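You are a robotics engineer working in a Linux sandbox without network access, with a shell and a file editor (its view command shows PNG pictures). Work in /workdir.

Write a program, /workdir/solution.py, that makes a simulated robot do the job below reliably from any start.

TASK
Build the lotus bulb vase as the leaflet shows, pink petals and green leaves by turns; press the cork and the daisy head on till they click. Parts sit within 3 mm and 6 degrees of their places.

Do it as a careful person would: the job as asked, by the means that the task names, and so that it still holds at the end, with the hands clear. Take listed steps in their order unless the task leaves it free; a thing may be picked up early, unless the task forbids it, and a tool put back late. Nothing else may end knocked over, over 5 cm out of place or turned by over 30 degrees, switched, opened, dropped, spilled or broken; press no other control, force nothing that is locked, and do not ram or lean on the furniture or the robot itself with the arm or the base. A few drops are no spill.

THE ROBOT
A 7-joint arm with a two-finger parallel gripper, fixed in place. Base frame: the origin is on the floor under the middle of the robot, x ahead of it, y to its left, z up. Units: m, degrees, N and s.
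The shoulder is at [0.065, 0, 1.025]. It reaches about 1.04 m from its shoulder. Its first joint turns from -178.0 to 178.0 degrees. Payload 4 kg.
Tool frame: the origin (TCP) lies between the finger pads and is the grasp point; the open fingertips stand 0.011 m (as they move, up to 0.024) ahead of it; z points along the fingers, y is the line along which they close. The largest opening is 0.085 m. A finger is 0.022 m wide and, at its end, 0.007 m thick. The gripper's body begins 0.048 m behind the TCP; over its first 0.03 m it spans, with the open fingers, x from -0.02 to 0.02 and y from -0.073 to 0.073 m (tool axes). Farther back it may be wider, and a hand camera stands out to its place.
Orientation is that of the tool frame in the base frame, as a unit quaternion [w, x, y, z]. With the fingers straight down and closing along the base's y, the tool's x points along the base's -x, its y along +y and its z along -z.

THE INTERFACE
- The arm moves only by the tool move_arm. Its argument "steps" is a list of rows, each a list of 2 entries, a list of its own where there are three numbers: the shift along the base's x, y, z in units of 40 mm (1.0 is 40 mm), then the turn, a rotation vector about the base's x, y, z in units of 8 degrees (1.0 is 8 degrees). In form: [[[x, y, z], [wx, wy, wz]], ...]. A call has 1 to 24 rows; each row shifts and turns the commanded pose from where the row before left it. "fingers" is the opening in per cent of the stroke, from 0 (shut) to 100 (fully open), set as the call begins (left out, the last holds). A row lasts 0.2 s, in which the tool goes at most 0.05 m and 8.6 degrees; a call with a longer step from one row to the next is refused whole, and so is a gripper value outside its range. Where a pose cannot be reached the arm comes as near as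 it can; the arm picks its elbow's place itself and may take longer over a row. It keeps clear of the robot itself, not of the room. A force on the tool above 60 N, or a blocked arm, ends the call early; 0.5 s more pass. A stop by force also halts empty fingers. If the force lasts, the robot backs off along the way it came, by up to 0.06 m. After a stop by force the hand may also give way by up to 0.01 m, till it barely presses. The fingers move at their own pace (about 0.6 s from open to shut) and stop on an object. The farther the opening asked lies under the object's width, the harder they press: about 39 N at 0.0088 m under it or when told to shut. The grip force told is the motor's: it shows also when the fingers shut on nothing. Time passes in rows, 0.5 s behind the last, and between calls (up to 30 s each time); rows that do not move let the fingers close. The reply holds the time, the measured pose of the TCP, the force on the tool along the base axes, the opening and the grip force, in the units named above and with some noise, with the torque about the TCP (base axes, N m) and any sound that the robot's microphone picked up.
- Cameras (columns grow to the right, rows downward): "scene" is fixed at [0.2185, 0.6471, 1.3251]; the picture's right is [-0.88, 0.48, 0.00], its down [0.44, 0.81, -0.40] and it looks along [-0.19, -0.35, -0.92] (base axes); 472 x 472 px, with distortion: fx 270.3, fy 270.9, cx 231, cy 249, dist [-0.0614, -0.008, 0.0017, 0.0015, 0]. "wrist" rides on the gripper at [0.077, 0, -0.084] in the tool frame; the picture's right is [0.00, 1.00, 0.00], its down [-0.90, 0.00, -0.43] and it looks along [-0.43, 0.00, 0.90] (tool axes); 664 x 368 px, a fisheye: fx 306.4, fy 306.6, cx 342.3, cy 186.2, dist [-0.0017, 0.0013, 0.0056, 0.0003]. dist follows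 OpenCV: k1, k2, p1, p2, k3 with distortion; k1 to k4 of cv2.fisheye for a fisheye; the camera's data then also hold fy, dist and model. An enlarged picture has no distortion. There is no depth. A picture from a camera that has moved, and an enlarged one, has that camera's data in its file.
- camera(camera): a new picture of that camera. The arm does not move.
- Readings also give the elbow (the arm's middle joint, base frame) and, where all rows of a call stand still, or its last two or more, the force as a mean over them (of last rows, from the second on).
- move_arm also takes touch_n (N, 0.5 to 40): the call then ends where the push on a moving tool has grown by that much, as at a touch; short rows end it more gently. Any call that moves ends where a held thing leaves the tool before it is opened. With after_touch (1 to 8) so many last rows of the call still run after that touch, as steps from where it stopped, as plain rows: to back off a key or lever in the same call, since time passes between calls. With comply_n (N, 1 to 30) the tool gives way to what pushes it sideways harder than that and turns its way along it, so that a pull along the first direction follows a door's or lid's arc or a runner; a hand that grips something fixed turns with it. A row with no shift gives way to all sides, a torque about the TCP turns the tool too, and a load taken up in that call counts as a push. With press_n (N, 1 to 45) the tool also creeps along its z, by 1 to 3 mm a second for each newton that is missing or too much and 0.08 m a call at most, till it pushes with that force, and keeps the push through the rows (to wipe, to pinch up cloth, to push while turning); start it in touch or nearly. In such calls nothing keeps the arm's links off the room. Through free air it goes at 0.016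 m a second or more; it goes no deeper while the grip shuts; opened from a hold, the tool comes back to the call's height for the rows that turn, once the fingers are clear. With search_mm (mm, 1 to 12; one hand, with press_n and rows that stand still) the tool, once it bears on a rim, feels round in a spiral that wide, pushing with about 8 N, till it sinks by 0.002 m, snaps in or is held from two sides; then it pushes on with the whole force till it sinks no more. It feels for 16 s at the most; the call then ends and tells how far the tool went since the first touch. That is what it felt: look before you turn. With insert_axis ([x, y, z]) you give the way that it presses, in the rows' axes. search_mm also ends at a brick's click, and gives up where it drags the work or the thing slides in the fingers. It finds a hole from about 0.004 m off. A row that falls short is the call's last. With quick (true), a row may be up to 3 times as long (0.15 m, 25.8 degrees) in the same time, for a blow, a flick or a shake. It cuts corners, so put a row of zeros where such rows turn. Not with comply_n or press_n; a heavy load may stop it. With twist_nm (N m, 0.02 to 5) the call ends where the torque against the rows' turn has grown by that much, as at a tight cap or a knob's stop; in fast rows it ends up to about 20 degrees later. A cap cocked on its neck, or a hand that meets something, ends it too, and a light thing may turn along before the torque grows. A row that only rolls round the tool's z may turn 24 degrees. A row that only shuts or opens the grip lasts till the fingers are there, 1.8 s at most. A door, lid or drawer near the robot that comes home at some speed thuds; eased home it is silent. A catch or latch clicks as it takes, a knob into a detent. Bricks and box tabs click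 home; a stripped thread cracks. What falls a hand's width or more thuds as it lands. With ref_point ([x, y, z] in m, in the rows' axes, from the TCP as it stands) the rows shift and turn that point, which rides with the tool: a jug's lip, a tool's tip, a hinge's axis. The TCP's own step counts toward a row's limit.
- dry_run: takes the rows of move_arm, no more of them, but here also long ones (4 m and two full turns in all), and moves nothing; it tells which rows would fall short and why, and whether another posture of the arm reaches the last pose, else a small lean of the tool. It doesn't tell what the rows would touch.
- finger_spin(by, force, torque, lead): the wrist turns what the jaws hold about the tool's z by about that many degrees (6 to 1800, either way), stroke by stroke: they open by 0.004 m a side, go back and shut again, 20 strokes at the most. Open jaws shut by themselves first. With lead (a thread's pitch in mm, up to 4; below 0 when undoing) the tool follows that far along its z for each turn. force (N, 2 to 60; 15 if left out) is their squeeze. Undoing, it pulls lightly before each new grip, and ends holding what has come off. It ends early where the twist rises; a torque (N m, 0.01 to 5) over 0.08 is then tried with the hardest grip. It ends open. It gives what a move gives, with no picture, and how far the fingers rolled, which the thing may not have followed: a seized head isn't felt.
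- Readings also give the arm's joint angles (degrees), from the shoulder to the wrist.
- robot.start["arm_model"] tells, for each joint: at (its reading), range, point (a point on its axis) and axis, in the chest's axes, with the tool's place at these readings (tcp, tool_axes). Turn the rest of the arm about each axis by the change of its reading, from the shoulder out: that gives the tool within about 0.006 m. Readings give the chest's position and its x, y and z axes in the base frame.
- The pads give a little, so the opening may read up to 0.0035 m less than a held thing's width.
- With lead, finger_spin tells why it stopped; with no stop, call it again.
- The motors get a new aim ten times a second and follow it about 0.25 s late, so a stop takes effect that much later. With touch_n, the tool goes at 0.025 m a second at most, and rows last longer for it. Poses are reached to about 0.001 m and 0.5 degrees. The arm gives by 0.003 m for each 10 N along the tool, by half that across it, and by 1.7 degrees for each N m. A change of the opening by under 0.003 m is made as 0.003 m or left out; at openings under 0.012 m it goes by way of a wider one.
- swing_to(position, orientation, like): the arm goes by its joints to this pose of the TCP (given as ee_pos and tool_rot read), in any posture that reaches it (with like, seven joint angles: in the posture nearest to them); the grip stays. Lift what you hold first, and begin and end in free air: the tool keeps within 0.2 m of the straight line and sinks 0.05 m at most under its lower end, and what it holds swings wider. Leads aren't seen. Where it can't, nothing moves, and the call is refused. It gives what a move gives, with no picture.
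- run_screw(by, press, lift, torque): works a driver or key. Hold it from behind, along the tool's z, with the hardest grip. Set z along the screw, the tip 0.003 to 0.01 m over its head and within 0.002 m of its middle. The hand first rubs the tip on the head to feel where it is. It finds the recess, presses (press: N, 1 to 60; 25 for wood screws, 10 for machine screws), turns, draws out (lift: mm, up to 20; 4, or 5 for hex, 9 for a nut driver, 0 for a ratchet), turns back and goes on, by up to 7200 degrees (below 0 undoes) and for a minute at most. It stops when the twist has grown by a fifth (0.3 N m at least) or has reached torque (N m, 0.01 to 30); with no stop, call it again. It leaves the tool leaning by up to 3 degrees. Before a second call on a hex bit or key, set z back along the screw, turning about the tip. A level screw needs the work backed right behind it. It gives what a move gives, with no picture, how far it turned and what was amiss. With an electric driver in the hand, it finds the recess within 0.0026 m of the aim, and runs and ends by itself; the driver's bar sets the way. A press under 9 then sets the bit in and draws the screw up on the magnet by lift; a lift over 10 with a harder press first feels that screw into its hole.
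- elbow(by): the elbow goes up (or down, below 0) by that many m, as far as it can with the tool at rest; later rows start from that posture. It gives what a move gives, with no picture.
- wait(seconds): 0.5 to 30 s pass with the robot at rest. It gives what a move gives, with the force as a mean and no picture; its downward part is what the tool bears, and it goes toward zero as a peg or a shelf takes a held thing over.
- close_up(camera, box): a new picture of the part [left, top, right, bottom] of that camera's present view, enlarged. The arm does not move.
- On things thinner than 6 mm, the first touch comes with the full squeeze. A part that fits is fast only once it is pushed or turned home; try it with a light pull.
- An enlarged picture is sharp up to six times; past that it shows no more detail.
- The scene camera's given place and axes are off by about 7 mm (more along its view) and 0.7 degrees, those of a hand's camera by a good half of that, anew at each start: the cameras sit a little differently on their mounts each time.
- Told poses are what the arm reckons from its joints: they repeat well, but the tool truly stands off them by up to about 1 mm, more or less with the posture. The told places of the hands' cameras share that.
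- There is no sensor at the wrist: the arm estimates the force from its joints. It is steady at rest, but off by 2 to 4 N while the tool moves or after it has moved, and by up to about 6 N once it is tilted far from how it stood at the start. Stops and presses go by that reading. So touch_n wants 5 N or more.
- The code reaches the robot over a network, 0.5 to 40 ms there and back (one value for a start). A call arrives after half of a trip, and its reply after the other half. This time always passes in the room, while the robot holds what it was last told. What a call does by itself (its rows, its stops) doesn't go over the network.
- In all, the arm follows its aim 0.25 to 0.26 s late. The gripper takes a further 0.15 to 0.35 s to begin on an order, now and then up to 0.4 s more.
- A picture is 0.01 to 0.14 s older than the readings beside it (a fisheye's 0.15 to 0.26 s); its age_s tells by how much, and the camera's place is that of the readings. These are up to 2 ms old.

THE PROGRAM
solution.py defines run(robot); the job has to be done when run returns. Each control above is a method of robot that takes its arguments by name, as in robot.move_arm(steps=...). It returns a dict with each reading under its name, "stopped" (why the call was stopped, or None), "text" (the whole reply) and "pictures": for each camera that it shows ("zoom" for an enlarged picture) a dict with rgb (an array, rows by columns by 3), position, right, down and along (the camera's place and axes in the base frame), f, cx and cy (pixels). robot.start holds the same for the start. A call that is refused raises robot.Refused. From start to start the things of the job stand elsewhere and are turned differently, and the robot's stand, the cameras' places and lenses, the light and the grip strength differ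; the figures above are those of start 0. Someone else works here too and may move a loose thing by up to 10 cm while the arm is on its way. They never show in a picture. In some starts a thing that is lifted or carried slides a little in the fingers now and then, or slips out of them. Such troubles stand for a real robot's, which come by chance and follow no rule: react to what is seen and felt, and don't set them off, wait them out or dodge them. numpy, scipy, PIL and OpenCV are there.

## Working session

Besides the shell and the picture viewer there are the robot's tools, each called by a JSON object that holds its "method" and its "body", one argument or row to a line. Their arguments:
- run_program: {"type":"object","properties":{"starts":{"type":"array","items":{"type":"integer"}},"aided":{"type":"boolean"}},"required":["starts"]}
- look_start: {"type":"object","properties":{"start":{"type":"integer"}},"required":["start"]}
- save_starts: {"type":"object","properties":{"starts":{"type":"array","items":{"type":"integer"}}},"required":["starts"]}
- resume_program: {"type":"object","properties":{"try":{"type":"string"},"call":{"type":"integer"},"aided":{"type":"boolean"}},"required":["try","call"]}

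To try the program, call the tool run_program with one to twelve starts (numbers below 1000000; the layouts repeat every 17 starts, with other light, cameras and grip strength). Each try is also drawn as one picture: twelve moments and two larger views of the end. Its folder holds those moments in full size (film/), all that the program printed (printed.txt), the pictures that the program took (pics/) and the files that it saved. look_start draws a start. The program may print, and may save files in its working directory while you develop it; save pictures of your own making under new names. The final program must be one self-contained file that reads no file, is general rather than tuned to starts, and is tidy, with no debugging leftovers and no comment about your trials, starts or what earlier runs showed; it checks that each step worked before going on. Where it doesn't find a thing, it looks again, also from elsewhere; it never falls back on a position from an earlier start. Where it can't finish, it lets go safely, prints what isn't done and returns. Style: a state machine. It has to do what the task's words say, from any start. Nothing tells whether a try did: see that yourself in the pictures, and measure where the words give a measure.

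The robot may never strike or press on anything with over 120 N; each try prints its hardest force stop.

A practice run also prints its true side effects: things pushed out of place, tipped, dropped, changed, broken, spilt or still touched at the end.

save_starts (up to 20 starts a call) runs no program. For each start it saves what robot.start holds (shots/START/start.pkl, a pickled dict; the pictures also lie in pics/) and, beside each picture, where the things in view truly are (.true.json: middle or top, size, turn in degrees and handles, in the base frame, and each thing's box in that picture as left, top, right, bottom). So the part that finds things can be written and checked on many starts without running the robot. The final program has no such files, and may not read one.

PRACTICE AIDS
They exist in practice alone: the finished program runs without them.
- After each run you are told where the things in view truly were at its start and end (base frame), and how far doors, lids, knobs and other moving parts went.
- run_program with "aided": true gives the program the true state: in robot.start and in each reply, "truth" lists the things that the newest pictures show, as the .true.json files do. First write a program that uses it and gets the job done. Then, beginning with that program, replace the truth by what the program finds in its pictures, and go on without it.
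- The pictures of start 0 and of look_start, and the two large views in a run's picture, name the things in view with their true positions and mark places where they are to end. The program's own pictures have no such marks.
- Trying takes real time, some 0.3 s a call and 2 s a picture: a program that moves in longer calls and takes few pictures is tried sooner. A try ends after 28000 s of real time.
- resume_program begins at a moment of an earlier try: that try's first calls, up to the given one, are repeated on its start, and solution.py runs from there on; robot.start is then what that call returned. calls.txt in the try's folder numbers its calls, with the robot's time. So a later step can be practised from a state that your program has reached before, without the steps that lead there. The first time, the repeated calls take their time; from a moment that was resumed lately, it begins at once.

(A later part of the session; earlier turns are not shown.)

```bash
cd /workdir && ./build.sh && cat src/50_scene.py src/60_planner.py
```

```text
# ------------------------------------------------------------------------------------- scene

class Thing:
    """Something on the table; while its place is unknown `pose` is None, and `last` is where it may be."""

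    def __init__(self, name, shape, pose=None):
        self.name, self.shape, self.pose, self.last = name, shape, pose, None

    def forget(self):
        if self.pose is not None:
            self.pose, self.last = None, self.pose

    def balls(self):
        return place_balls(self.pose, self.shape.balls)

    def solids(self):
        return [planes @ inverse(self.pose) for planes in self.shape.solids]


def depth_in(planes, points):
    """How far points are outside a convex solid; below zero they are inside it."""
    return (points @ planes[:, :3].T + planes[:, 3]).max(-1)


class Scene:
    """The table and everything known to be on it."""
    NEAR = 0.02

    def __init__(self, table):
        self.table, self.ground = table, Thing("table", Shape(), frame())
        self.disc, self.leaflet = Thing("disc", DISC), Thing("leaflet", Leaflet())
        self.boards = [Thing("petal board", PETAL_BOARD), Thing("trimmings board", TRIMMINGS_BOARD)]
        self.parts = [Thing(name, shape) for name, shape in
                      [("large ring", LARGE_RING), ("bulb", BULB), ("small ring", SMALL_RING), ("cork", CORK)] +
                      4 * [("petal", PETAL)] + 4 * [("leaf", LEAF)] + [("stem", STEM), ("daisy", DAISY)]]

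    def known(self, skip=()):
        return [thing for thing in [self.disc, self.leaflet] + self.boards + self.parts
                if thing.pose is not None and thing not in skip]

    def floor(self, points):
        """The height of the table, board, holder or disc under each point."""
        height = np.full(points.shape[:-1], self.table)
        for thing in self.known([self.leaflet]):
            for planes in thing.solids():
                over = depth_in(planes[:-1], points) < 0
                height = np.where(over, np.maximum(height, -planes[-1, 3]), height)
        return height

    def sunk(self, shape, pose):
        """How far the shape reaches into what is under it."""
        balls = place_balls(pose, shape.balls)
        return (self.floor(balls[:, :3]) + balls[:, 3] - balls[:, 2]).max()

    def dropped(self, shape, pose):
        """The pose moved up or down until the shape rests on what is under it."""
        return shifted(pose, UP * self.sunk(shape, pose))

    def laid(self, shape, pose):
        """The pose turned and lowered into the nearest way of resting on a level floor."""
        middle = frame(origin=shape.middle(pose))
        ups = np.array([resting(0, tilt, twist + angle)[2] for tilt, twist, sunk in shape.rests if not sunk for angle in shape.turns])
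        up = pose[:3, :3] @ ups[(ups @ pose[2, :3]).argmax()]
        return self.dropped(shape, middle @ frame(swing(up, UP)) @ inverse(middle) @ pose)

    def settled(self, shape, pose):
        """The pose made to rest exactly on what is under it, if it nearly does so."""
        laid = self.laid(shape, pose)
        return laid if gap(laid, pose)[1] < 4 and length(shape.middle(laid) - shape.middle(pose)) < 2.5 * MM else pose

    def room_for(self, part, pose):
        """The gap between a part at this pose and the nearest other part."""
        balls = place_balls(pose, part.shape.balls)
        others = np.concatenate([thing.balls() for thing in self.known([part])])
        return np.min(length(balls[:, None, :3] - others[:, :3]) - balls[:, 3:] - others[:, 3], initial=self.NEAR)

    def showing(self, shape, pose):
        """The shape without the part of it that stands in a slot."""
        sunk = round(self.sunk(shape, pose) / MM)
        return shape.above(sunk if sunk > 3 and tilt_of(pose) < 35 else 0)

    def free_mouths(self, base):
        """The slots of a thing that no part stands in or lies on."""
        taken = np.concatenate([thing.balls() for thing in self.known()] + [np.zeros((0, 4))])[:, :3]
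        return [mouth for mouth in base.shape.mouths if (length(taken - place(base.pose, origin(mouth))) > 6 * MM).all()]

    def screen(self, *skip):
        """A test for which points the other things hide from an eye."""
        balls = np.concatenate([thing.balls() for thing in self.known(skip)] + [np.zeros((0, 4))])
        balls[:, 3] = np.maximum(balls[:, 3] + 0.5 * MM, 3 * MM)
        solids = [planes for thing in self.known(skip + (self.leaflet,)) for planes in thing.solids()]

        def hidden(points, eye):
            sight, middles = unit(points - eye), balls[:, :3] - eye
            ahead = sight @ middles.T
            crossed = (middles ** 2).sum(1) - ahead ** 2 < balls[:, 3] ** 2
            behind = (crossed & (ahead > 0) & (ahead < length(points - eye)[:, None] + balls[:, 3] - 2 * MM)).any(1)
            for planes, back in product(solids, (0, 5 * MM, 12 * MM)):
                behind |= depth_in(planes, points - back * sight) < -0.5 * MM
            return behind
        return hidden

    def claims(self, path, part):
        """Whether a line of sight ends on the leaflet, on the bulb or on another part of the same kind."""
        for thing in self.known([part]):
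            if thing is self.leaflet and depth_in(thing.solids()[0], path).min() < -Leaflet.MARGIN:
                return True
            if thing.shape in (BULB, part.shape):
                balls = thing.balls()
                if (length(path[:, None] - balls[:, :3]) - np.maximum(balls[:, 3], 4 * MM)).min() < 0:
                    return True
        return False

    def gaps(self, hands, opening, skip=(), load=np.zeros((0, 4))):
        """For each hand pose, the gap from the hand and its load to the table and to each thing."""
        body = np.r_[beads(hand_dots(opening), 0), load]
        points = body[:, :3] @ hands[:, :3, :3].transpose(0, 2, 1) + origin(hands)[:, None]
        radii = np.broadcast_to(body[:, 3], points.shape[:2])
        columns = [(points[..., 2] - radii).min(1) - self.table]
        for thing in self.known(skip):
            nearest = np.full(len(hands), self.NEAR)
            for planes in thing.solids():
                low = points[..., 2] - radii < self.NEAR - planes[-1, 3]
                np.minimum.at(nearest, np.nonzero(low)[0], depth_in(planes, points[low]) - radii[low])
            if len(thing.shape.balls):
                nearest = np.minimum(nearest, self.ball_gaps(thing.balls(), hands, opening, load))
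            columns.append(nearest)
        return np.stack(columns, 1)

    def ball_gaps(self, balls, hands, opening, load):
        middle = balls[:, :3].mean(0)
        balls = np.r_[[[*middle, (length(balls[:, :3] - middle) + balls[:, 3]).max()]], balls]
        local = np.concatenate([(balls[:, :3] - origin(hands)[:, None]) @ hands[:, :3, :3],
                                np.broadcast_to(balls[:, 3:], (len(hands), len(balls), 1))], 2)

        def gaps(some):
            nearest = box_gaps(some, opening).min(-1)
            if len(load):
                nearest = np.minimum(nearest, (length(some[..., None, :3] - load[:, :3]) - load[:, 3]).min(-1) - some[..., 3])
            return nearest

        nearest = np.full(len(hands), self.NEAR)
        close = np.nonzero(gaps(local[:, 0]) < self.NEAR)[0]
        for start in range(0, len(close), 100):
            nearest[close[start:start + 100]] = gaps(local[close[start:start + 100], 1:]).min(1)
        return nearest


# ----------------------------------------------------------------------------------- planner

class Berth(namedtuple("Berth", "base local entry spare seat")):
    """A place for a part: on which thing and where on it, how far the part slides in, how far short it may be
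    let go, and which of its seats in the vase this is (None for a stopover on the way there)."""

    @property
    def pose(self):
        return self.base.pose @ self.local

    @property
    def way_out(self):
        return axis_of(self.pose) if self.entry else UP


Plan = namedtuple("Plan", "grip opening hand berth release")


class Planner:
    """Chooses grips, viewpoints and paths that the arm reaches and that keep clear of everything."""
    BACK_OFF, HEADROOM, LET_GO = 0.045, 0.16, 6 * MM
    TURNS = [hand_turn(yaw, tipped(towards, lean)) for yaw in range(0, 360, 30)
             for towards, lean in [(0, 0), *product(range(0, 360, 45), (12, 24, 36))]]

    def __init__(self, arm, camera, scene):
        self.arm, self.camera, self.scene = arm, camera, scene
        self.failed = []

    def effort(self, hands, openings, skip=(), margin=8 * MM, least=0.6 * MM):
        """How awkward each hand pose is; infinite where it is out of reach or touches something."""
        ease = self.arm.ease(hands)
        corners = hand_dots(openings[0])[::3]
        usable = (ease > 0) & ((hands[:, 2, :3] @ corners.T).min(1) + hands[:, 2, 3] > self.scene.table)
        cost = np.full(len(hands), np.inf)
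        if usable.any():
            gaps = np.min([self.scene.gaps(hands[usable], opening, skip) for opening in openings], 0)
            cost[usable] = (np.clip(1 - ease[usable] / 20, 0, 1) ** 2 + (np.clip(1 - gaps / margin, 0, 1) ** 2).sum(1) +
                            np.where(gaps.min(1) < least, np.inf, 0))
        for hand in self.failed:
            cost += (length(origin(hands) - origin(hand)) < 0.05) & ((hands[:, :3, :3] * hand[:3, :3]).sum((1, 2)) > 2.95)
        return cost

    def easiest(self, hands, opening, skip=()):
        hands = np.array(hands)
        return hands[np.argmin(self.effort(hands, (opening,), skip) + np.abs(self.arm.posture(hands)[4] - self.arm.joints[6]) / 1000)]

    def holds(self, part, grips, pose, room):
        """For each grip of a part at this pose, opened by `room`: the least effort, and the hand's pose that has it."""
        turned = np.array([pose @ yawed(angle) for angle in part.shape.turns if angle % 15 == 0])
        hands = turned @ np.array([grip.hand for grip in grips])[:, None]
        costs = np.abs(self.arm.posture(hands)[4] - self.arm.joints[6]) / 1000 + (np.maximum(lean_of(hands) - 35, 0) / 25) ** 2
        costs[self.arm.ease(hands @ frame(origin=-self.BACK_OFF * UP)) < 0] = np.inf
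        for width in {grip.width for grip in grips}:
            some = np.isfinite(costs) & [[grip.width == width] for grip in grips]
            costs[some] += self.effort(hands[some], (width + room, width), (part,))
        return costs.min(1), hands[np.arange(len(grips)), costs.argmin(1)]

    def plan(self, part, seats, stopovers, hold=None):
        """How to take a part to one of its seats, or to one of the `stopovers()` from which it can be taken there.

        `hold` is the grip in which it already is, if any.
        """
        grips = part.shape.grips + (hold,) * (hold is not None)
        own = np.array([np.inf if grip is hold else grip.cost for grip in grips])
        take, hands, room = np.where(np.isinf(own), 0, np.inf), [None] * len(grips), 0.0
        for room in (14 * MM, 8 * MM, 4 * MM) * (hold is None):
            take, hands = self.holds(part, grips, part.pose, room)
            take += own
            if np.isfinite(take.min()):
                break

        def place_in(berth):
            spread = 0.02 if berth.base is self.scene.ground else self.LET_GO
            return self.holds(part, grips, shifted(berth.pose, berth.spare * berth.way_out), spread)

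        berths, places = list(seats), [place_in(berth) for berth in seats]
        costs = np.array([cost for cost, _ in places]).reshape(-1, len(grips))
        if not seats or (take + costs).min() > (own + costs).min() + 4.5:
            berths += stopovers()
            places += [place_in(berth) for berth in berths[len(seats):]]
            costs = np.array([cost for cost, _ in places])
        onward = np.array([np.inf if seats and berth.seat is None else 0.0 for berth in berths])
        for _ in range(2):
            finish = (costs + onward[:, None]).min(0)
            onward = np.minimum(onward, 1 + (costs + own + finish).min(1))
        total = take + costs + onward[:, None]
        if not np.isfinite(total.min()):
            raise OutOfGrasp(f"there is no way to move the {part.name}")
        to, by = np.unravel_index(total.argmin(), total.shape)
        room = min(room, 6 * MM) if grips[by].sink.any() else room
        return Plan(grips[by], min(grips[by].width + room, STROKE), hands[by], berths[to], places[to][1][by])

    def resting_places(self, part):
        spot, middle = self.free_spot(part), frame(origin=-part.shape.middle(frame()))
        poses = [frame(resting(yaw, tilt, twist), spot) @ middle for tilt, twist, sunk in chain(part.shape.rests, part.shape.topples)
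                 if not sunk for yaw in range(0, 360, 30 if tilt % 180 else 360)]
        poses = np.array([self.scene.dropped(part.shape, pose) for pose in poses])
        return [Berth(self.scene.ground, pose, 0, 4 * MM, None) for pose in poses[self.roomy(part, poses)]]

    def roomy(self, part, poses):
        """Which of these poses keep a part well away from all others, or as far as can be."""
        rooms = np.array([self.scene.room_for(part, pose) for pose in poses])
        return rooms > min(rooms.max() - MM, 12 * MM)

    def stick_stands(self, part):
        """The free slots of the petal board, and the rails, across which a stick lies with room for the fingers under it."""
        (holder, rails), depth = self.scene.boards, Board.SLOT_DEPTH * MM
        middle = frame(origin=-part.shape.middle(frame()))
        return ([Berth(holder, along(mouth, -depth), depth, 0, None) for mouth in self.scene.free_mouths(holder)] +
                [Berth(rails, frame(resting(yaw, 90, 90), BRIDGE) @ middle, 0, 0, None) for yaw in (-15, 0, 15, 165, 180, 195)])

    def landing(self, part, held):
        """The hand's pose above a free spot that holds a part as nearly at rest as the hand can turn it."""
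        scene, shape, spot = self.scene, part.shape, self.free_spot(part)
        poses = [frame(rotation) @ held for rotation in self.TURNS]
        poses = np.array([scene.dropped(shape, shifted(pose, spot - shape.middle(pose))) for pose in poses])
        poses = poses[self.roomy(part, poses)]
        hands = np.array([shifted(pose, 0.02 * UP) for pose in poses]) @ inverse(held)
        topple = np.array([gap(scene.laid(shape, pose), pose)[1] for pose in poses])
        return hands[np.argmin(self.effort(hands, (self.arm.opening,), (part,), margin=0.03) + topple / 20 + lean_of(hands) / 60)]

    def free_spot(self, part):
        """The place on a board, or on the block that held the sticks, that has the most level room round it."""
        grid = np.array(list(product(np.arange(-0.1, 0.101, 0.01), np.arange(-0.11, 0.111, 0.01), [Board.THICKNESS * MM])))
        spots = np.concatenate([place(board.pose, grid) for board in self.scene.boards])
        spots[:len(grid), 2] = self.scene.floor(spots[:len(grid)])
        room = np.zeros(len(spots))
        for radius in np.arange(0.005, 0.06, 0.005):
            floor = self.scene.floor(spots[:, None] + radius * heading(np.arange(0, 360, 15)))
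            room[(np.abs(floor - spots[:, 2:]).max(1) < MM) & (room > radius - 0.006)] = radius
        others = np.concatenate([thing.balls() for thing in self.scene.known([part])])
        apart = (length(spots[:, None, :2] - others[:, :2]) - others[:, 3]).min(1)
        reach = length((spots - self.arm.shoulder)[:, :2])
        return spots[np.argmax(3 * np.minimum(room, apart) + np.minimum(apart, 0.1) - 0.2 * np.abs(reach - 0.52))]

    def touches(self, part):
        """The best poses of the shut hand with its tip on top of a part and clear of any step beside it, and their costs."""
        balls, hands, costs = part.balls(), [], []
        tops = balls[:, :3] + balls[:, 3:] * UP
        misses = 0.5 * length(balls[:, :3] - part.shape.middle(part.pose)) - tops[:, 2]
        misses -= misses.min()
        for index, rotation in product([index for index in np.argsort(misses)[:7] if misses[index] < 4.5 * MM], self.TURNS):
            dots = hand_dots(0) @ rotation.T
            hands.append(frame(rotation, tops[index] - dots[dots[:, 2] < dots[:, 2].min() + 0.1 * MM].mean(0)))
            costs.append(misses[index] / 0.01)
        hands = np.array(hands)
        raised = self.effort(frame(origin=3 * MM * UP) @ hands, (0,), (part,), margin=5 * MM, least=2.5 * MM)
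        costs = np.array(costs) + self.effort(hands, (0,), (part,)) + np.minimum(raised, 4) + lean_of(hands) / 10
        return hands[np.argsort(costs)[:24]], np.sort(costs)[:24]

    def drag(self, part):
        """Two poses of the shut hand between which its tip drags a part to where it is easier to take."""
        scene, shape, (hands, costs) = self.scene, part.shape, self.touches(part)
        away = unit((origin(scene.disc.pose) - self.arm.shoulder) * [1, 1, 0])
        brink = min(shape.middle(part.pose) @ away, *[origin(board.pose) @ away - 0.07 for board in scene.boards])
        sunk, room = max(scene.sunk(shape, part.pose), 0), np.clip(scene.room_for(part, part.pose), MM, 2 * MM)
        own, best = [grip.cost for grip in shape.grips], (np.inf,)
        for way, distance in product(heading(np.arange(0, 360, 15)), (0.025, 0.05, 0.08)):
            path = [shifted(part.pose, share * distance * way) for share in np.linspace(0.125, 1, 8)]
            if shape.middle(path[-1]) @ away > brink and all(
                    scene.sunk(shape, pose) < sunk + MM and scene.room_for(part, pose) > room - MM for pose in path):
                take = min((self.holds(part, shape.grips, scene.laid(shape, path[-1]), 8 * MM)[0] + own).min(), 15)
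                ends = [frame(origin=share * distance * way) @ hands for share in (0.5, 1)]
                total = costs + sum(self.effort(end, (0,), (part,)) for end in ends) / 2 + take + 20 * distance
                best = min(best, (total.min(), hands[total.argmin()], ends[1][total.argmin()]), key=first)
        if np.isinf(best[0]):
            raise Setback(f"there is no way to drag the {part.name}")
        return best[1:]

    def viewpoint(self, points, distance, slant, avoid=(), skip=()):
        """A hand pose that shows the points from about `slant` degrees off the vertical, and not from where `avoid` are."""
        point, sight = points.mean(0), self.camera.mount[:3, :3] @ turn([1, 0, 0], 12) @ UP
        hands = np.array([frame(r, point - r @ (origin(self.camera.mount) + distance * sight)) for r in self.TURNS])
        eyes = origin(hands @ self.camera.mount)
        cost = self.effort(hands, (STROKE,), margin=0.02, least=0.012) + ((between(eyes - point, UP) - slant) / 15) ** 2
        cost += np.abs(self.arm.posture(hands)[4] - self.arm.joints[6]) / 200 + lean_of(hands) / 60
        for eye in avoid:
            cost += 3 * np.clip(1 - between(eyes - point, eye - point) / (1.5 * slant + 10), 0, 1)
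        if np.isinf(cost.min()):
            raise Setback("there is no place to look from")
        screen = self.scene.screen(*skip)
        return hands[min(np.argsort(cost)[:60], key=lambda index: cost[index] + 5 * screen(points, eyes[index]).mean())]

    def sweep(self, start, end):
        """Closely spaced hand poses on an arc round the shoulder, with the last joint staying in its range."""
        ends = [origin(pose) - self.arm.shoulder for pose in (start, end)]
        bearings = azimuth(ends[0]) + np.array([0, wrap(azimuth(ends[1]) - azimuth(ends[0]))])
        rolls = [self.arm.posture(pose)[4] for pose in (start, end)]
        rolls = [roll if abs(roll) < 172 else self.arm.joints[6] + wrap(roll - self.arm.joints[6]) for roll in rolls]
        yaws = [bearing + roll + wrap(hand_yaw(pose) - bearing - roll) for pose, bearing, roll in zip((start, end), bearings, rolls)]
        count = int(max(gap(start, end)[0] / 0.011, (abs(yaws[1] - yaws[0]) + between(axis_of(start), axis_of(end))) / 2.2)) + 2
        table = np.array([[length(e[:2]), e[2], bearing, yaw, *-axis_of(pose)]
                          for e, bearing, yaw, pose in zip(ends, bearings, yaws, (start, end))])
        return np.array([frame(hand_turn(row[3], unit(row[4:])), self.arm.shoulder + row[0] * heading(row[2]) + row[1] * UP)
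                         for row in np.linspace(*table, count)])

    def climbs(self, pose, height):
        """Ways from a pose up to a height: straight, drawn towards the shoulder, and with less lean."""
        inward = unit((self.arm.shoulder - origin(pose)) * [1, 1, 0])
        for pull, upright in ((0, 0), (0, 0.8), (0.7, 0), (0.35, 3)):
            rotation = hand_turn(hand_yaw(pose), unit(upright * UP - axis_of(pose)))
            yield self.sweep(pose, frame(rotation, origin(pose) + max(height - pose[2, 3], 0) * (UP + pull * inward)))

    def route(self, start, goal, margin, skip, load):
        """A clear way up, across and down, as a list of legs; a load is kept low and an empty hand high."""
        ends = np.array([start, goal])
        needed = np.minimum(self.scene.gaps(ends, self.arm.opening, skip, load).min(0) - 0.7 * MM, margin)
        lowest = self.scene.table + (0 if len(load) or gap(start, goal)[0] < 0.04 else self.HEADROOM)

        def clear(leg):
            return (self.arm.ease(leg).min() > min(self.arm.ease(ends).min(), 0) - 3 and
                    (self.scene.gaps(leg, self.arm.opening, skip, load) > needed).all())

        for height in max(origin(ends)[:, 2].min(), lowest) + np.arange(0, 0.3, 0.025):
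            for up, down in product(*[filter(clear, self.climbs(pose, height)) for pose in ends]):
                across = self.sweep(up[-1], down[-1])
                if clear(across):
                    return [up, across, down[::-1]]
        return []

    def way_to(self, goal, skip, load):
        """Hand poses through free air, if need be by way of a high, upright one or with less room to spare."""
        arm = self.arm
        bearing = azimuth(origin(arm.aim) + origin(goal) - 2 * arm.shoulder)
        home = frame(hand_turn(bearing), (arm.shoulder + 0.5 * heading(bearing)) * [1, 1, 0] + (self.scene.table + 0.3) * UP)
        for margin, stops in product((12 * MM, 4 * MM), ([arm.aim, goal], [arm.aim, home, goal])):
            routes = [self.route(a, b, margin, skip, load) for a, b in zip(stops, stops[1:])]
            if all(routes):
                return [pose for leg in chain(*routes) for pose in leg[::-3][::-1] if gap(leg[0], pose) > (1e-6, 1e-3)] + [goal]
        return None

    def set_fingers(self, opening):
        """Gives the empty fingers an opening, after drawing them back from whatever they would meet or pinch."""
        arm = self.arm
        hands = np.array([along(arm.aim, -back) for back in (0, 0.015, 0.03, 0.045)])
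        gaps = np.min([self.scene.gaps(hands, width) for width in (opening, (opening + arm.opening) / 2)], (0, 2))
        clearest = np.argmax(np.minimum(gaps, 6 * MM))
        if clearest:
            arm.follow([hands[clearest]], step=0.01)
        arm.grip(opening)

    def travel(self, goal, skip=(), load=np.zeros((0, 4))):
        arm, way = self.arm, self.way_to(goal, skip, load)
        arrived = way is not None and arm.follow(way)
        if arrived:
            arm.raise_elbow()
            if gap(arm.pose, goal)[0] > 3 * MM or gap(arm.pose, goal)[1] > 2:
                arm.follow([goal], step=0.01)
        if not arrived or gap(arm.pose, goal)[0] > 4 * MM or gap(arm.pose, goal)[1] > 3:
            self.failed.append(goal)
            raise Setback(f"the hand did not get where it should ({arm.stopped or 'no way there'})")
```

```bash
cd /workdir && cat src/65_lookout.py
```

```text
# ----------------------------------------------------------------------------------- lookout

class Match(namedtuple("Match", "merit support pose")):
    """A fitted pose, how well colours and edges agree with it roughly, and the share of its outline that is met exactly."""

    @property
    def score(self):
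        return self.merit + 0.5 * self.support

    @property
    def convincing(self):
        return self.score > 0.72 and self.support > 0.37

    @property
    def certain(self):
        return self.merit > Lookout.SURE and self.support > 0.8


class Lookout:
    """Takes the camera about to find things, and keeps the scene up to date."""
    SURE, FAINT = 0.72, 0.42  # merits
    PRESENT = 0.55  # the score that is enough for a part that is expected there
    # How a part may have turned (degrees) and slid (mm along the tool's x and z) between the pads.
    SLIDES = ([(0, x, z) for x, z in sorted(product((0, 4, -4, 8, -8), (0, 4, -4, 8)), key=length)] +
              [(angle, x, z) for angle in (-7, 7, -15, 15) for x, z in ((0, 0), (0, 4), (0, -4), (4, 0), (-4, 0), (0, 8))])

    def __init__(self, planner):
        self.planner, self.arm, self.camera, self.scene = planner, planner.arm, planner.camera, planner.scene
        self.white = None

    def perch(self, bearing):
        """A high pose of the hand that overlooks the table."""
        return frame(hand_turn(bearing, tipped(bearing + 180, 30)), self.arm.shoulder + 0.47 * heading(bearing) + 0.095 * UP)

    def overview(self, bearing):
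        self.planner.travel(self.perch(bearing))
        self.arm.rest()
        return self.camera.wide()

    def view(self, points, radius, distance, slant, avoid=(), skip=()):
        points = np.reshape(points, (-1, 3))
        self.planner.travel(self.planner.viewpoint(points, distance, slant, avoid, skip))
        self.arm.rest()
        return self.camera.zoom(points.mean(0), radius)

    def find_disc(self):
        """Sweeps the table until the disc shows; returns the overview that has it."""
        heights = self.arm.shoulder[2] - np.arange(0.16, 0.34, 0.015)
        for bearing in (45, 15, 75, -15, 105):
            wide = self.overview(bearing)
            rough = spot_disc(wide, self.arm.shoulder + 0.58 * heading(bearing), 0.32, heights).pose
            if rough is None:
                continue
            close = self.camera.zoom(origin(rough), 0.11)
            merit, pose = spot_disc(close, origin(rough), 0.13, rough[2, 3] + np.arange(-0.03, 0.031, 0.006))
            if merit > 1.3:
                pose = fit(DISC, pose, [close], (5, 5, 7.6, 0.01, 0.01, 3), reaches=(5, 3, 1.5, 1))[0]
                self.set_disc(pose)
                self.white = np.median(wide.sample(wide.project(place(pose, circle(35 * MM, 0, 5 * MM)[0]))), 0)
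                return wide
        raise Setback("the disc is nowhere to be seen")

    def set_disc(self, pose):
        self.scene.disc.pose, self.scene.table = pose, pose[2, 3] - Disc.THICKNESS

    def find_fixtures(self, overviews):
        scene = self.scene
        scene.leaflet.pose = spot_leaflet(overviews, scene, self.white, self.arm.shoulder).pose
        for board, sighting in zip(scene.boards, spot_boards(overviews, scene, self.white)):
            board.pose = sighting.pose

    def calibrate(self):
        """Looks at the disc from all round, which tells where the camera sits and where the disc is.

        The farthest slot becomes the first, a petal's, since the hand has more room to lean with a petal.
        """
        disc, shots, sightings = self.scene.disc, [], []
        for _ in range(5):
            shot = self.view(origin(disc.pose), 0.09, 0.25, 33, [shot.eye for shot in shots], (disc,))
            merit, rough = spot_disc(shot, origin(disc.pose), 0.11, disc.pose[2, 3] + np.arange(-0.012, 0.013, 0.006))
            if merit < 1.3:
                raise Setback("the disc is not where it was")
            shots.append(shot)
            sightings.append(fit(DISC, DISC.twin(rough, disc.pose), [shot], (5, 5, 6, 3, 3, 3), reaches=(4, 3, 1.5, 0.5, 0.3))[0])
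        pose = self.camera.calibrate(shots, sightings)
        self.set_disc(DISC.twin(pose, yawed(azimuth(origin(pose) - self.arm.shoulder))))

    def survey(self):
        scene = self.scene
        overviews = [self.find_disc()]
        bearing = azimuth(origin(scene.disc.pose) - self.arm.shoulder)
        overviews += [self.overview(bearing + aside) for aside in (22, -25)]
        self.find_fixtures(overviews)
        self.calibrate()
        self.find_fixtures(overviews)
        sticks, trimmings = (board.pose for board in scene.boards)
        shots = [self.view(place(sticks, 0.03 * UP), 0.15, 0.36, 25)]
        shots.append(self.view(place(sticks, 0.03 * UP), 0.15, 0.36, 25, [shots[0].eye]))
        shots += [self.view(place(trimmings, [x, y, 0.01]), 0.15, 0.36, 15)
                  for x, y in ((-0.08, -0.08), (0.08, -0.08), (0.08, 0.14), (-0.08, 0.14))]
        for board, near in zip(scene.boards, (shots[:2], shots[2:])):
            board.pose = refit_board(board, near).pose
        self.enter(shots)

    def enter(self, shots):
        """Gives the parts the best sightings in these pictures as their places, and doubtful ones as leads."""
        scene = self.scene
        sketches = [Sketch(shot, scene, self.white) for shot in shots]
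        for large in (True, False):
            missing = {part.shape: part for part in scene.parts if part.pose is None and (part.shape is BULB) == large}
            found = [(merit, shape, pose) for shape, part in missing.items() for sketch in sketches
                     for merit, pose in sketch.sightings(part) if merit > self.FAINT]
            for merit, shape, pose in sorted(found, key=first, reverse=True):
                taken = any(length(shape.middle(pose) - other.shape.middle(other.pose)) < 0.012
                            for other in scene.parts if other.pose is not None)
                unplaced = [part for part in scene.parts if part.shape is shape and part.pose is None and part.last is None]
                if unplaced and not taken:
                    unplaced[0].pose, unplaced[0].last = (pose, None) if merit > self.SURE else (None, pose)

    def search(self, part, leads):
        """Follows these leads (each a list of poses near one spot), and then looks ever farther over the table."""
        board = self.scene.boards[0 if isinstance(part.shape, Stick) else 1]
        around = part.shape.middle(leads[-1][0]) if leads else origin(board.pose)
        studied = np.zeros((0, 3))
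        for lead in chain(leads, self.leads(part, around)):
            middle = part.shape.middle(lead[0])
            if (length(studied - middle) > 0.025).all():
                studied = np.r_[studied, [middle]]
                if self.study(part, lead):
                    if length(part.shape.middle(part.pose) - middle) > 0.02:
                        self.study(part, [part.pose])
                    return
        raise Lost(f"the {part.name} is nowhere to be seen")

    def leads(self, part, around):
        """Sweeps the table outwards from a point, and yields what looks somewhat like the part."""
        scene = self.scene
        grid = np.r_[around[:2], scene.table + 0.015] + 0.17 * np.array(list(product(range(-4, 5), range(-4, 5), [0])))
        reach = length((grid - self.arm.shoulder)[:, :2])
        spots = grid[(reach > 0.28) & (reach < 0.95) & (length(grid - origin(scene.disc.pose)) < 0.55)]
        visits = sorted(product(spots, (15, 32)), key=lambda visit: length(visit[0] - around) + visit[1] / 100)
        for spot, slant in visits[:40]:
            with suppress(Setback):
                sketch = Sketch(self.view(spot, 0.14, 0.34, slant), scene, self.white)
                yield from ([pose] for merit, pose in sorted(sketch.sightings(part), key=first)[:-3:-1] if merit > self.FAINT)

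    def study(self, part, guesses):
        """Looks at a spot from three sides, and fits the part there however it may lie or lean."""
        scene, shape = self.scene, part.shape
        middle, points, shots = shape.middle(guesses[0]), place(guesses[0], shape.balls[:, :3]), []
        for _ in range(3):
            with suppress(Setback):
                shots.append(self.view(points, 0.075, 0.25, 28, [shot.eye for shot in shots], (part,)))
        if len(shots) < 2:
            return False
        sketches = [Sketch(shot, scene, self.white) for shot in shots]
        guesses = guesses + [pose for sketch in sketches for _, pose in sketch.sightings(part, middle, 0.06)]
        slack, reaches = (4, 4, 4, 8, 8, 10), (5, 4, 3, 2, 1.5, 1, 0.7)
        best = self.match(part, shots, guesses, slack, reaches=reaches)
        if not best.certain:
            others = (stick_poses(sketches, part, middle) if isinstance(shape, Stick) else
                      tumbled_poses(sketches, part, shape.middle(best.pose)))
            best = self.match(part, shots, [best.pose] + others, slack, reaches=reaches)
        if best.convincing:
            part.pose = scene.settled(shape, best.pose)
        return best.convincing

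    def confirm(self, part):
        """Measures a loose part anew from close by; False if it is not there."""
        middle = part.shape.middle(part.pose)
        self.arm.rest()
        shot = self.camera.zoom(middle, part.shape.extent() + 0.015)
        slack, about = (2, 2, 0.4, 1, 1, 3), frame(origin=middle)
        best = self.match(part, [shot], [part.pose], slack, about)
        if not best.certain:
            others = [pose for _, pose in Sketch(shot, self.scene, self.white, middle).sightings(part, middle)]
            best = self.match(part, [shot], [part.pose] + others, slack, about)
        if best.convincing:
            part.pose = self.scene.settled(part.shape, best.pose)
        return best.convincing

    def in_view(self, part):
        """The share of a part's outline that the fingers and the other things leave in view."""
        hand, eye = self.arm.pose, origin(self.arm.pose @ self.camera.mount)
        points = place(part.pose, part.shape.outline(place(inverse(part.pose), eye))[0])
        clear = self.camera.past_fingers(place(inverse(hand), points), self.arm.opening)
        return np.mean(clear & ~self.scene.screen(part)(points, eye))

    def measure(self, part, guesses, slack):
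        """Fits a part from where the hand is; a stick, which may be hidden or show end-on, from its side as well."""
        pose, radius, stick = guesses[0], part.shape.extent() + 0.008, isinstance(part.shape, Stick)
        shots = [self.camera.zoom(part.shape.middle(pose), radius)] if not stick or self.in_view(part) > 0.5 else []
        if stick:
            avoid = [place(pose, 0.25 * UP)] + [shot.eye for shot in shots]
            shots.append(self.view(place(pose, part.shape.balls[:, :3]), radius, 0.25, 28, avoid, (part,)))
        return self.match(part, shots, guesses, slack)

    def measure_base(self, base, point):
        """Fits the disc by its free slots, or a board by its edges and then its slots; either may have been nudged."""
        screen, mouths = self.scene.screen(base), self.scene.free_mouths(base)
        shot = self.camera.zoom(point, 0.07 if base is self.scene.disc else 0.11)
        best = Sighting(1.0, base.pose) if base is self.scene.disc else refit_board(base, [shot], screen)
        if mouths and len(shot.outline(Slots(mouths), best.pose, screen)[0]) >= 15:
            steps, turns = (range(-12, 13, 4), range(-20, 21, 4)) if base is self.scene.disc else ([0], ())
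            best = refit(Slots(mouths), best.pose, [shot], steps, turns, (2, 2, 0.3, 0.1, 0.1, 1), (3, 2, 1, 0.5, 0.3), screen)
        return best

    def measure_held(self, part, held):
        """How a part sits in the fingers: as it was taken unless the pictures show that it slid or turned."""
        arm, start = self.arm, self.arm.aim
        box = self.camera.box(part.shape.middle(arm.pose @ held), part.shape.extent() + 0.008)
        arm.follow([shifted(start, 5 * MM * (start[:3, 1] - axis_of(start)) + 5 * MM * UP)], step=4 * MM)
        echo = self.camera.enlarge(box)
        arm.follow([start], step=4 * MM)
        shot = self.camera.enlarge(box)
        shot.echoes.append(echo.image)
        twist = np.r_[0, 0, 0, 12 * np.abs(axis_of(held))] * isinstance(part.shape, Stick)
        best = self.match(part, [shot], [arm.pose @ held], twist + (2, 0.4, 0.15, 1, 1 if twist.any() else 3, 3), arm.pose)
        if not best.certain:
            pivot = frame(origin=(fingertip(arm.opening) - 8 * MM) * UP)
            slides = [pivot @ frame(turn([0, 1, 0], angle), [x * MM, 0, z * MM]) @ inverse(pivot) for angle, x, z in self.SLIDES]
            guesses = [held @ yawed(angle) for angle in part.shape.spins] + [slide @ held for slide in slides]
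            slid = self.match(part, [shot], [arm.pose @ guess for guess in guesses], twist + (3, 0.4, 3, 1, 6, 4), arm.pose)
            best = slid if slid.score > best.score + 0.1 else best
        return best

    def match(self, part, shots, guesses, slack, about=None, reaches=(3, 2, 1, 0.5, 0.3)):
        """Fits a part to pictures, trying one guess after another until it shows well."""
        scene = self.scene
        sketches = [Sketch(shot, scene, self.white, part.shape.middle(guesses[0])) for shot in shots]
        screen, best = scene.screen(part), Match(0.0, 0.0, guesses[0])
        for guess in guesses:
            shape = scene.showing(part.shape, guess)
            pose, support = fit(shape, guess, shots, slack, about, screen, reaches)
            merit = np.mean([sketch.merits(shape, pose, scene.table, screen=screen)[0] for sketch in sketches])
            if Match(merit, support, pose).score > best.score + 0.04:
                best = Match(merit, support, pose)
            if best.certain:
                break
        return best
```

```bash
cd /workdir && cat src/55_finder.py && cat dev/off.py
```

```text
# ------------------------------------------------------------------------------------ finding

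Sighting = namedtuple("Sighting", "merit pose")


def likeness(rgb, white, colour):
    """From 0 to 1, how well each pixel lies in a colour's ranges."""
    red, green, blue = np.moveaxis(np.log((rgb + 6) / (white + 6)), -1, 0)
    margins = [np.minimum(value - low, high - value) / softness
               for value, (low, high), softness in zip((red - green, green - blue, green), colour, (0.04, 0.06, 0.2))]
    return np.clip(0.5 + np.min(margins, 0), 0, 1).astype(np.float32)


class Map:
    """Pictures laid out on a level plane, seen from above; rows run along the base's y."""

    def __init__(self, shots, middle, half, step):
        self.step = step
        offsets = np.arange(-half, half, step)
        self.points = middle + np.stack([*np.meshgrid(offsets, offsets), np.zeros((len(offsets),) * 2)], -1)
        weights, total = 1e-6, 0.0
        for shot in shots:
            pixels = shot.project(self.points)
            weight = shot.sample(pixels, shot.unhidden()) * (0.3 / length(self.points - shot.eye)) ** 6
            weights, total = weights + weight, total + weight[..., None] * shot.sample(pixels)
        self.seen = (weights > 2e-6).astype(np.float32)
        self.rgb = (total / weights[..., None]).astype(np.float32)

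    def stencil(self, half):
        offsets = np.arange(-int(half / self.step), int(half / self.step) + 1) * self.step
        return np.stack([*np.meshgrid(offsets, offsets), np.zeros((len(offsets),) * 2)], -1)

    @staticmethod
    def mean(image, weights):
        return cv2.filter2D(image, -1, (weights / np.abs(weights).sum()).astype(np.float32), borderType=cv2.BORDER_CONSTANT)

    def best_stamp(self, image, patches, yaws, allowed=1.0):
        """Where a set of rectangles (x0, x1, y0, y1, sign) matches an image best."""
        signed, best = (2 * image - 1) * self.seen, Sighting(-np.inf, None)
        stencil = self.stencil(np.abs(patches)[:, :4].max() * 1.45)
        for yaw in yaws:
            x, y, _ = np.moveaxis(stencil @ turn(UP, yaw), -1, 0)
            inside = [(x > x0) & (x < x1) & (y > y0) & (y < y1) for x0, x1, y0, y1, _ in patches]
            merit = allowed * self.mean(signed, sum(patch[4] * mask / mask.sum() for patch, mask in zip(patches, inside)))
            if merit.max() > best.merit:
                best = Sighting(merit.max(), yawed(yaw, self.points.reshape(-1, 3)[merit.argmax()]))
        return best


def spot_disc(shot, middle, half, heights):
    """The place that looks most like eight dark slots on an even face."""
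    best = Sighting(0.0, None)
    for height in heights:
        above = Map([shot], np.r_[middle[:2], height], half, 2 * MM)
        dark, stencil = darkness(above.rgb), above.stencil(Disc.RADIUS)
        off = np.abs(length(stencil) - Disc.SLOT_RADIUS)
        ring, face = np.exp(-0.5 * (off / (1.5 * MM)) ** 2), (off > 6 * MM) & (off < 20 * MM)
        wave = [above.mean(dark, ring * part(np.radians(8 * azimuth(stencil)))) for part in (np.cos, np.sin)]
        rough = np.sqrt(np.maximum(above.mean(dark ** 2, face) - above.mean(dark, face) ** 2, 0))
        merit = np.hypot(*wave) / (rough + 0.1) * (above.mean(above.seen, face) > 0.9)
        at = np.unravel_index(merit.argmax(), merit.shape)
        if merit[at] > best.merit:
            best = Sighting(merit[at], yawed(np.degrees(np.arctan2(wave[1][at], wave[0][at])) / 8, above.points[at]))
    return best


def spot_rim(shots, pose, half):
    """The circle of the disc's size near a pose that has the most edges along it, whatever stands inside it."""
    maps, edges = [Map([shot], origin(pose), half, MM) for shot in shots], 0.0
    for above in maps:
        down, right = np.gradient(cv2.GaussianBlur(darkness(above.rgb), (0, 0), 1.0))
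        edges += (right + 1j * down) ** 2 / (right ** 2 + down ** 2 + 0.02 ** 2) * cv2.erode(above.seen, np.ones((9, 9)))
    stencil = maps[0].stencil(Disc.RADIUS + 3 * MM)
    ring = np.exp(-0.5 * ((length(stencil) - Disc.RADIUS) / MM) ** 2 + 2j * np.radians(azimuth(stencil)))
    merit = (Map.mean(edges.real, ring.real) + Map.mean(edges.imag, ring.imag)) / len(maps)
    return Sighting(merit.max(), frame(pose[:3, :3], maps[0].points.reshape(-1, 3)[merit.argmax()]))


def refit(shape, pose, shots, steps, turns, slack, reaches, screen=None):
    """The best fit of a level thing that may be off a pose by one of these steps (mm) or turns."""
    best = Sighting(0.0, pose)
    guesses = [shifted(pose, [x * MM, y * MM, 0]) for x, y in sorted(product(steps, repeat=2), key=length)]
    for guess in guesses + [pose @ yawed(angle) for angle in turns]:
        found, support = fit(shape, guess, shots, slack, screen=screen, reaches=reaches)
        best = Sighting(support, found) if support > best.merit + 0.05 else best
        if best.merit > 0.8:
            break
    return best


def refit_board(board, shots, screen=None):
    return refit(board.shape, board.pose, shots, (-8, 0, 8), (), (5, 5, 0.1, 0.01, 0.01, 2), (6, 4, 2, 1), screen)


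def spot_boards(shots, scene, white):
    """Two patches of pale wood are fitted by their outer edges, and then told apart by their holders."""
    above = Map(shots, origin(scene.disc.pose) + (Board.THICKNESS * MM - Disc.THICKNESS) * UP, 0.6, 4 * MM)
    wood, allowed = likeness(above.rgb, white, PALE_WOOD), 1.0
    patches = [(-0.12, 0.12, -0.12, 0.12, 4), (-0.15, -0.13, -0.12, 0.12, -1), (0.13, 0.15, -0.12, 0.12, -1),
               (-0.12, 0.12, -0.15, -0.13, -1), (-0.12, 0.12, 0.13, 0.15, -1)]
    found = []
    for _ in scene.boards:
        rough = above.best_stamp(wood, patches, range(0, 90, 3), allowed).pose
        allowed = allowed * (length(above.points - origin(rough)) > 0.22)
        guesses, slack = [along(rough @ yawed(yaw), -Board.THICKNESS * MM) for yaw in (0, 90)], (8, 8, 0.1, 0.01, 0.01, 3)
        bare = max((refit(Board([]), guess, shots, (-8, 0, 8), (-4, 4), slack, (12, 8, 4, 2, 1)) for guess in guesses), key=first)
        found.append([max((fit(board.shape, bare.pose @ yawed(yaw), shots, slack, reaches=(4, 2, 1))[::-1] for yaw in (0, 180)), key=first)
                      for board in scene.boards])
    straight, crossed = (found[0][0], found[1][1]), (found[1][0], found[0][1])
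    return [Sighting(*result) for result in max(straight, crossed, key=lambda pair: pair[0][0] + pair[1][0])]


def spot_leaflet(shots, scene, white, shoulder):
    """The leaflet stands behind the disc and faces the robot."""
    middle = origin(scene.disc.pose) - Disc.THICKNESS * UP
    above = Map(shots, middle, 0.6, 4 * MM)
    away, half = azimuth(middle - shoulder), Leaflet.WIDTH / 2
    patches = [(-half, half, 0, 0.03, 3), (-half, half, -0.02, 0, -3),
               (-half - 0.03, -half, -0.01, 0.015, -1), (half, half + 0.03, -0.01, 0.015, -1)]
    rough = above.best_stamp(likeness(above.rgb, white, WHITE), patches, away - 90 + np.arange(-45, 46, 2.5),
                             (above.points - middle) @ heading(away) > 0)
    pose, support = fit(scene.leaflet.shape, rough.pose, shots, (10, 10, 0.1, 0.01, 0.01, 2), reaches=(12, 8, 4, 2, 1))
    return Sighting(rough.merit, pose)


class Sketch:
    """A shot reduced to what the search for parts needs: colours, and the directions of its edges."""
    PIXELS_PER_METRE = 2000

    def __init__(self, shot, scene, white, middle=None):
        self.shot, self.scene = shot, scene
        self.scale = shot.scale(shot.at_height(shot.size / 2, scene.table + 0.025) if middle is None else middle)
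        self.shrink = min(1.0, self.PIXELS_PER_METRE / self.scale)
        rgb = cv2.resize(shot.image, None, fx=self.shrink, fy=self.shrink, interpolation=cv2.INTER_AREA)
        dx, dy = (cv2.Sobel(np.log(rgb + 25), -1, *order) / 8 for order in ((1, 0), (0, 1)))
        tensor = np.stack([(dx * dx - dy * dy).sum(2), (2 * dx * dy).sum(2), (dx * dx + dy * dy).sum(2)], -1)
        self.grain = cv2.GaussianBlur(tensor[..., :2] / (tensor[..., 2:] + 0.002), (0, 0), 1.3)
        self.colour = lru_cache(None)(lambda colour: likeness(rgb, white, colour))

    def read(self, image, pixels):
        return self.shot.sample((pixels + 0.5) * self.shrink - 0.5, image)

    def seeds(self, shape):
        """Pixels round which the shape's first colour gathers, as a patch or as a ring; on that colour, a ring of edges."""
        inner, outer, share = shape.patch
        distance = length(np.moveaxis(np.mgrid[-75:76, -75:76], 0, -1)) / (self.shrink * self.scale * MM)
        colour = self.colour(shape.marks[0][0])
        patch = (distance >= inner) * (distance < outer) * (1 - 0.5 * (distance / outer) ** 2)
        gathered = Map.mean(colour, patch) if not inner else np.maximum(*[
            Map.mean(image, patch) - Map.mean(image, distance < 0.5 * inner)
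            for image in (colour, colour * np.minimum(2 * length(self.grain), 1))])
        spacing = int(2 * max(outer, 12) * MM * self.shrink * self.scale)
        peaks = np.argwhere((gathered == ndimage.maximum_filter(gathered, spacing)) & (gathered > share))
        peaks = peaks[np.argsort(-gathered[tuple(peaks.T)])][:10]
        return (peaks[:, ::-1] + 0.5) / self.shrink - 0.5

    def merits(self, shape, pose, floor, shifts=np.zeros((1, 2)), screen=None):
        """How well the shape's outline and colours match the picture, for each shift of it in pixels."""
        shot = self.shot
        eye = place(inverse(pose), shot.eye)
        points, tangents, _ = shape.outline(eye)
        points, tangents = place(pose, points), tangents @ pose[:3, :3].T
        some = np.nonzero(points[:, 2] > floor - MM)[0][::1 + len(points) // 80 * (len(shifts) > 1)]
        pixels = shot.project(points[some])
        shown = shot.sample(pixels, shot.unhidden())
        if screen is not None:
            shown = shown * ~screen(points[some], shot.eye)
        tx, ty = unit(shot.project(points[some] + 1e-4 * tangents[some]) - pixels).T
        expected = np.stack([ty * ty - tx * tx, -2 * tx * ty], 1) * shown[:, None]
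        edges = np.einsum("spk,pk->s", self.read(self.grain, pixels + shifts[:, None]), expected)
        colours = np.mean([self.read(self.colour(colour), shot.project(place(pose, marks)) + shifts[:, None]).mean(1)
                           for colour, marks in shape.marks_from(eye)], 0)
        return edges / max(shown.sum(), (0.85 if screen is None else 0.25) * len(shown), 1) + 0.3 * colours

    def posed(self, shape, rotation, pixel, floor, sunk):
        """The shape resting at this level, with the middle of its first marks behind a pixel."""
        balls = place_balls(frame(rotation), shape.balls)
        middle = rotation @ shape.marks[0][1].mean(0)
        height = floor - sunk * MM - (balls[:, 2] - balls[:, 3]).min() + middle[2]
        return frame(rotation, self.shot.at_height(pixel, height) - middle)

    def scan(self, shape, rest, pixel, yaws, reach):
        """The best merit, yaw and pixel for one way of resting."""
        tilt, twist, sunk = rest
        floor = self.scene.table + (Board.HOLDER if sunk else Board.THICKNESS) * MM
        spread = np.arange(-reach, reach + 0.1, 1.2) * MM * self.scale
        shifts, results = np.stack(np.meshgrid(spread, spread), -1).reshape(-1, 2), []
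        for yaw in yaws:
            pose = self.posed(shape, resting(yaw, tilt, twist), pixel, floor, sunk)
            merits = self.merits(shape.above(sunk), pose, floor, shifts)
            results.append((merits.max(), yaw, pixel + shifts[merits.argmax()], rest))
        return max(results, key=first)

    def recognise(self, shape, pixel, screen):
        """The resting pose near a seed that explains the picture best."""
        square = azimuth(self.scene.boards[0].pose[:3, 0]) + np.array([0, 180])
        scans = [self.scan(shape, rest, pixel, square if rest[2] else np.arange(0, 360, 12) if rest[0] % 180 else shape.spins, 12)
                 for rest in shape.rests]
        sightings = [Sighting(0.0, None)]
        for merit, yaw, at, rest in scans:
            if merit < max(max(scans, key=first)[0] - 0.2, 0.3):
                continue
            _, yaw, at, (tilt, twist, sunk) = self.scan(shape, rest, at, [yaw] if rest[2] else yaw + np.arange(-9, 10, 3), 3.6)
            rotation = resting(yaw, tilt, twist)
            balls = place_balls(self.posed(shape, rotation, at, self.scene.table, 0), shape.balls)
            low = balls[balls[:, 2] - balls[:, 3] < self.scene.table + 4 * MM, :3]
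            for floor in np.unique(self.scene.floor(low[:, None] + core(8, 0)).round(4)):
                if sunk and floor < self.scene.table + 16 * MM:
                    continue
                guess, lean = self.posed(shape, rotation, at, floor, sunk), 2.0 if sunk else 0.7
                about = level(guess) if sunk else frame(origin=place(guess, shape.marks[0][1].mean(0)))
                pose, _ = fit(shape.above(sunk), guess, [self.shot], (3, 3, 0.4, lean, lean, 8), about, screen, (3, 2, 1, 0.5))
                sightings.append(Sighting(self.merits(shape.above(sunk), pose, floor)[0], pose))
        return max(sightings, key=first)

    def sightings(self, part, near=None, within=0.03):
        """Things in the picture that look like this part and are not some other known thing."""
        shot, scene = self.shot, self.scene
        screen, found = scene.screen(part), []
        for pixel in self.seeds(part.shape):
            ray = shot.ray(pixel)
            path = shot.eye + ray * np.linspace(0, (scene.table - shot.eye[2]) / min(ray[2], -0.2), 200)[:, None]
            if (near is None or length(path - near).min() < within) and not scene.claims(path, part):
                found.append(self.recognise(part.shape, pixel, screen))
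        return [sighting for sighting in found if sighting.pose is not None]


def stick_poses(sketches, part, middle):
    """Poses along the long axis of the space in which all pictures show a stick's colour."""
    scene, colour = sketches[0].scene, part.shape.marks[0][0]
    points = np.r_[middle[:2], scene.table] + 2.5 * MM * np.moveaxis(np.mgrid[-32:32, -32:32, :48], 0, -1)
    filled = np.mean([sketch.read(sketch.colour(colour), sketch.shot.project(points)) for sketch in sketches], 0) > 0.75
    filled &= points[..., 2] > scene.floor(points) - 2 * MM
    for other in scene.known([part]):
        if other.shape in (part.shape, BULB):
            balls = other.balls()
            filled[filled] = (length(points[filled][:, None] - balls[:, :3]) - balls[:, 3]).min(1) > 6 * MM
    lumps = ndimage.label(filled, np.ones((3, 3, 3)))[0]
    if filled.sum() < 20:
        return []
    lump = points[lumps == np.bincount(lumps[filled]).argmax()]
    way, poses = np.linalg.eigh(np.cov(lump.T, bias=True))[1][:, -1], []
    for axis, roll, slide in product((way, -way), (0, 45, 90, 135), (0, -7 * MM, 7 * MM)):
        rotation = resting(azimuth(axis), between(axis, UP), roll)
        poses.append(frame(rotation, lump.mean(0) + slide * axis - rotation @ part.shape.marks[0][1].mean(0)))
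    return poses


def tumbled_poses(sketches, part, middle):
    """The poses near a point, turned any way at all, that agree best with all pictures."""
    shape, floor, found = part.shape, sketches[0].scene.table, []
    steps = 1.5 * MM * np.array(list(product(range(-6, 7), repeat=3)))
    shifts = [sketch.shot.project(middle + steps) - sketch.shot.project(middle) for sketch in sketches]
    for tilt, twist in product(shape.tilts, shape.spins[::3]):
        for yaw in np.linspace(0, 360, 1 + int(23 * np.sin(np.radians(tilt))), endpoint=False):
            rotation = resting(yaw, tilt, twist)
            pose = frame(rotation, middle - shape.middle(frame(rotation)))
            merits = sum(sketch.merits(shape, pose, floor, shift) for sketch, shift in zip(sketches, shifts))
            found.append(Sighting(merits.max(), shifted(pose, steps[merits.argmax()])))
    return [pose for _, pose in sorted(found, key=first, reverse=True)[:10]]
# offline helpers: load saved shots as Shot objects
import sys, glob, pickle, types, time
src = ''.join(open(f).read() for f in sorted(glob.glob('/workdir/src/*.py')))
open('/workdir/tmp/sol.py', 'w').write(src); sys.path.insert(0, '/workdir/tmp')
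from sol import *
import sol
np.set_printoptions(precision=2, suppress=True, linewidth=200)
class FakeCam(Camera):
    def __init__(s, mount): s.mount = mount; s.lens = None
def load(run, mount=None, which=None):
    cam = FakeCam(mount); shots = {}
    for f in sorted(glob.glob(run + '/shot*.pkl')):
        n = int(f[-7:-4])
        d = pickle.load(open(f, 'rb'))
        if d['lens']: cam.lens = d['lens']
        if which is not None and n not in which: continue
        s = Shot.__new__(Shot); s.rgb = cv2.imdecode(d['rgb'], 1); s.n = n
        s.camera = cam if mount is not None else FakeCam(d['mount']); s.camera.lens = cam.lens
        s.image = cv2.GaussianBlur(s.rgb.astype(np.float32), (0, 0), 0.9); s.size = np.array(s.rgb.shape[1::-1])
        for k in ('fisheye', 'focal', 'centre', 'hand', 'opening'): setattr(s, k, d[k])
        s.extra = d; s.mask = None; s.echoes = []; shots[n] = s
    return shots
def draw(shot, items, im=None, col=(255, 255, 0), screen=None):
    im = shot.rgb[:, :, ::-1].copy() if im is None else im
    for shape, pose in items:
        for u in shot.project(place(pose, shot.outline(shape, pose, screen)[0])):
            cv2.circle(im, tuple(np.round(u * 16).astype(int).tolist()), 12, col, -1, cv2.LINE_AA, 4)
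    return im
def mont(ims, cols, size, out='/workdir/tmp/m.png', labels=None):
    ims = [np.clip(a, 0, 255).astype(np.uint8) for a in ims]; ims = [a if a.ndim == 3 else cv2.cvtColor(a, cv2.COLOR_GRAY2BGR) for a in ims]
    ims = [cv2.resize(a, None, fx=size / max(a.shape[:2]), fy=size / max(a.shape[:2]), interpolation=cv2.INTER_AREA) for a in ims]
    H = max(a.shape[0] for a in ims); W = max(a.shape[1] for a in ims); M = np.zeros(((len(ims) + cols - 1) // cols * H, cols * W, 3), np.uint8)
    for i, a in enumerate(ims):
        if labels: cv2.putText(a, str(labels[i]), (4, 14), 0, .5, (255, 0, 255), 1)
        M[i // cols * H:i // cols * H + a.shape[0], i % cols * W:i % cols * W + a.shape[1]] = a
    cv2.imwrite(out, M)
def scene_at(run, call):
    """Scene, white and checkpoint dict of the last checkpoint at or before a call."""
    f = [f for f in sorted(glob.glob(run + '/ck*.pkl'), key=lambda f: int(f.split('ck')[-1][:-4])) if int(f.split('ck')[-1][:-4]) <= call][-1]
    d = pickle.load(open(f, 'rb')); sc = Scene(d['table'])
    for t, v in zip([sc.disc, sc.leaflet] + sc.boards + sc.parts, d['things']): vars(t).update(v)
    return sc, d['white'], d
class _R: pass
def job_at(run, call):
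    """A Job without a robot, in the state of a checkpoint."""
    r = _R(); r.start = pickle.load(open('/workdir/shots/0/start.pkl', 'rb')); job = Job(r)
    sc, white, d = scene_at(run, call)
    for t, v in zip([job.scene.disc, job.scene.leaflet] + job.scene.boards + job.scene.parts, d['things']): vars(t).update(v)
    job.scene.table = d['table']; job.camera.mount = d['mount']; job.lookout.white = white; job.arm.shoulder = d['shoulder']; job.arm.links = d['links']
    job.arm.aim = job.arm.pose = d['aim']; job.arm.joints[6] = job.arm.posture(d['aim'])[4]
    for i, s in d['seated'].items(): job.seated[job.scene.parts[i]] = next(b for b in job.free_seats(job.scene.parts[i].name) if b.seat == s)
    return job
```

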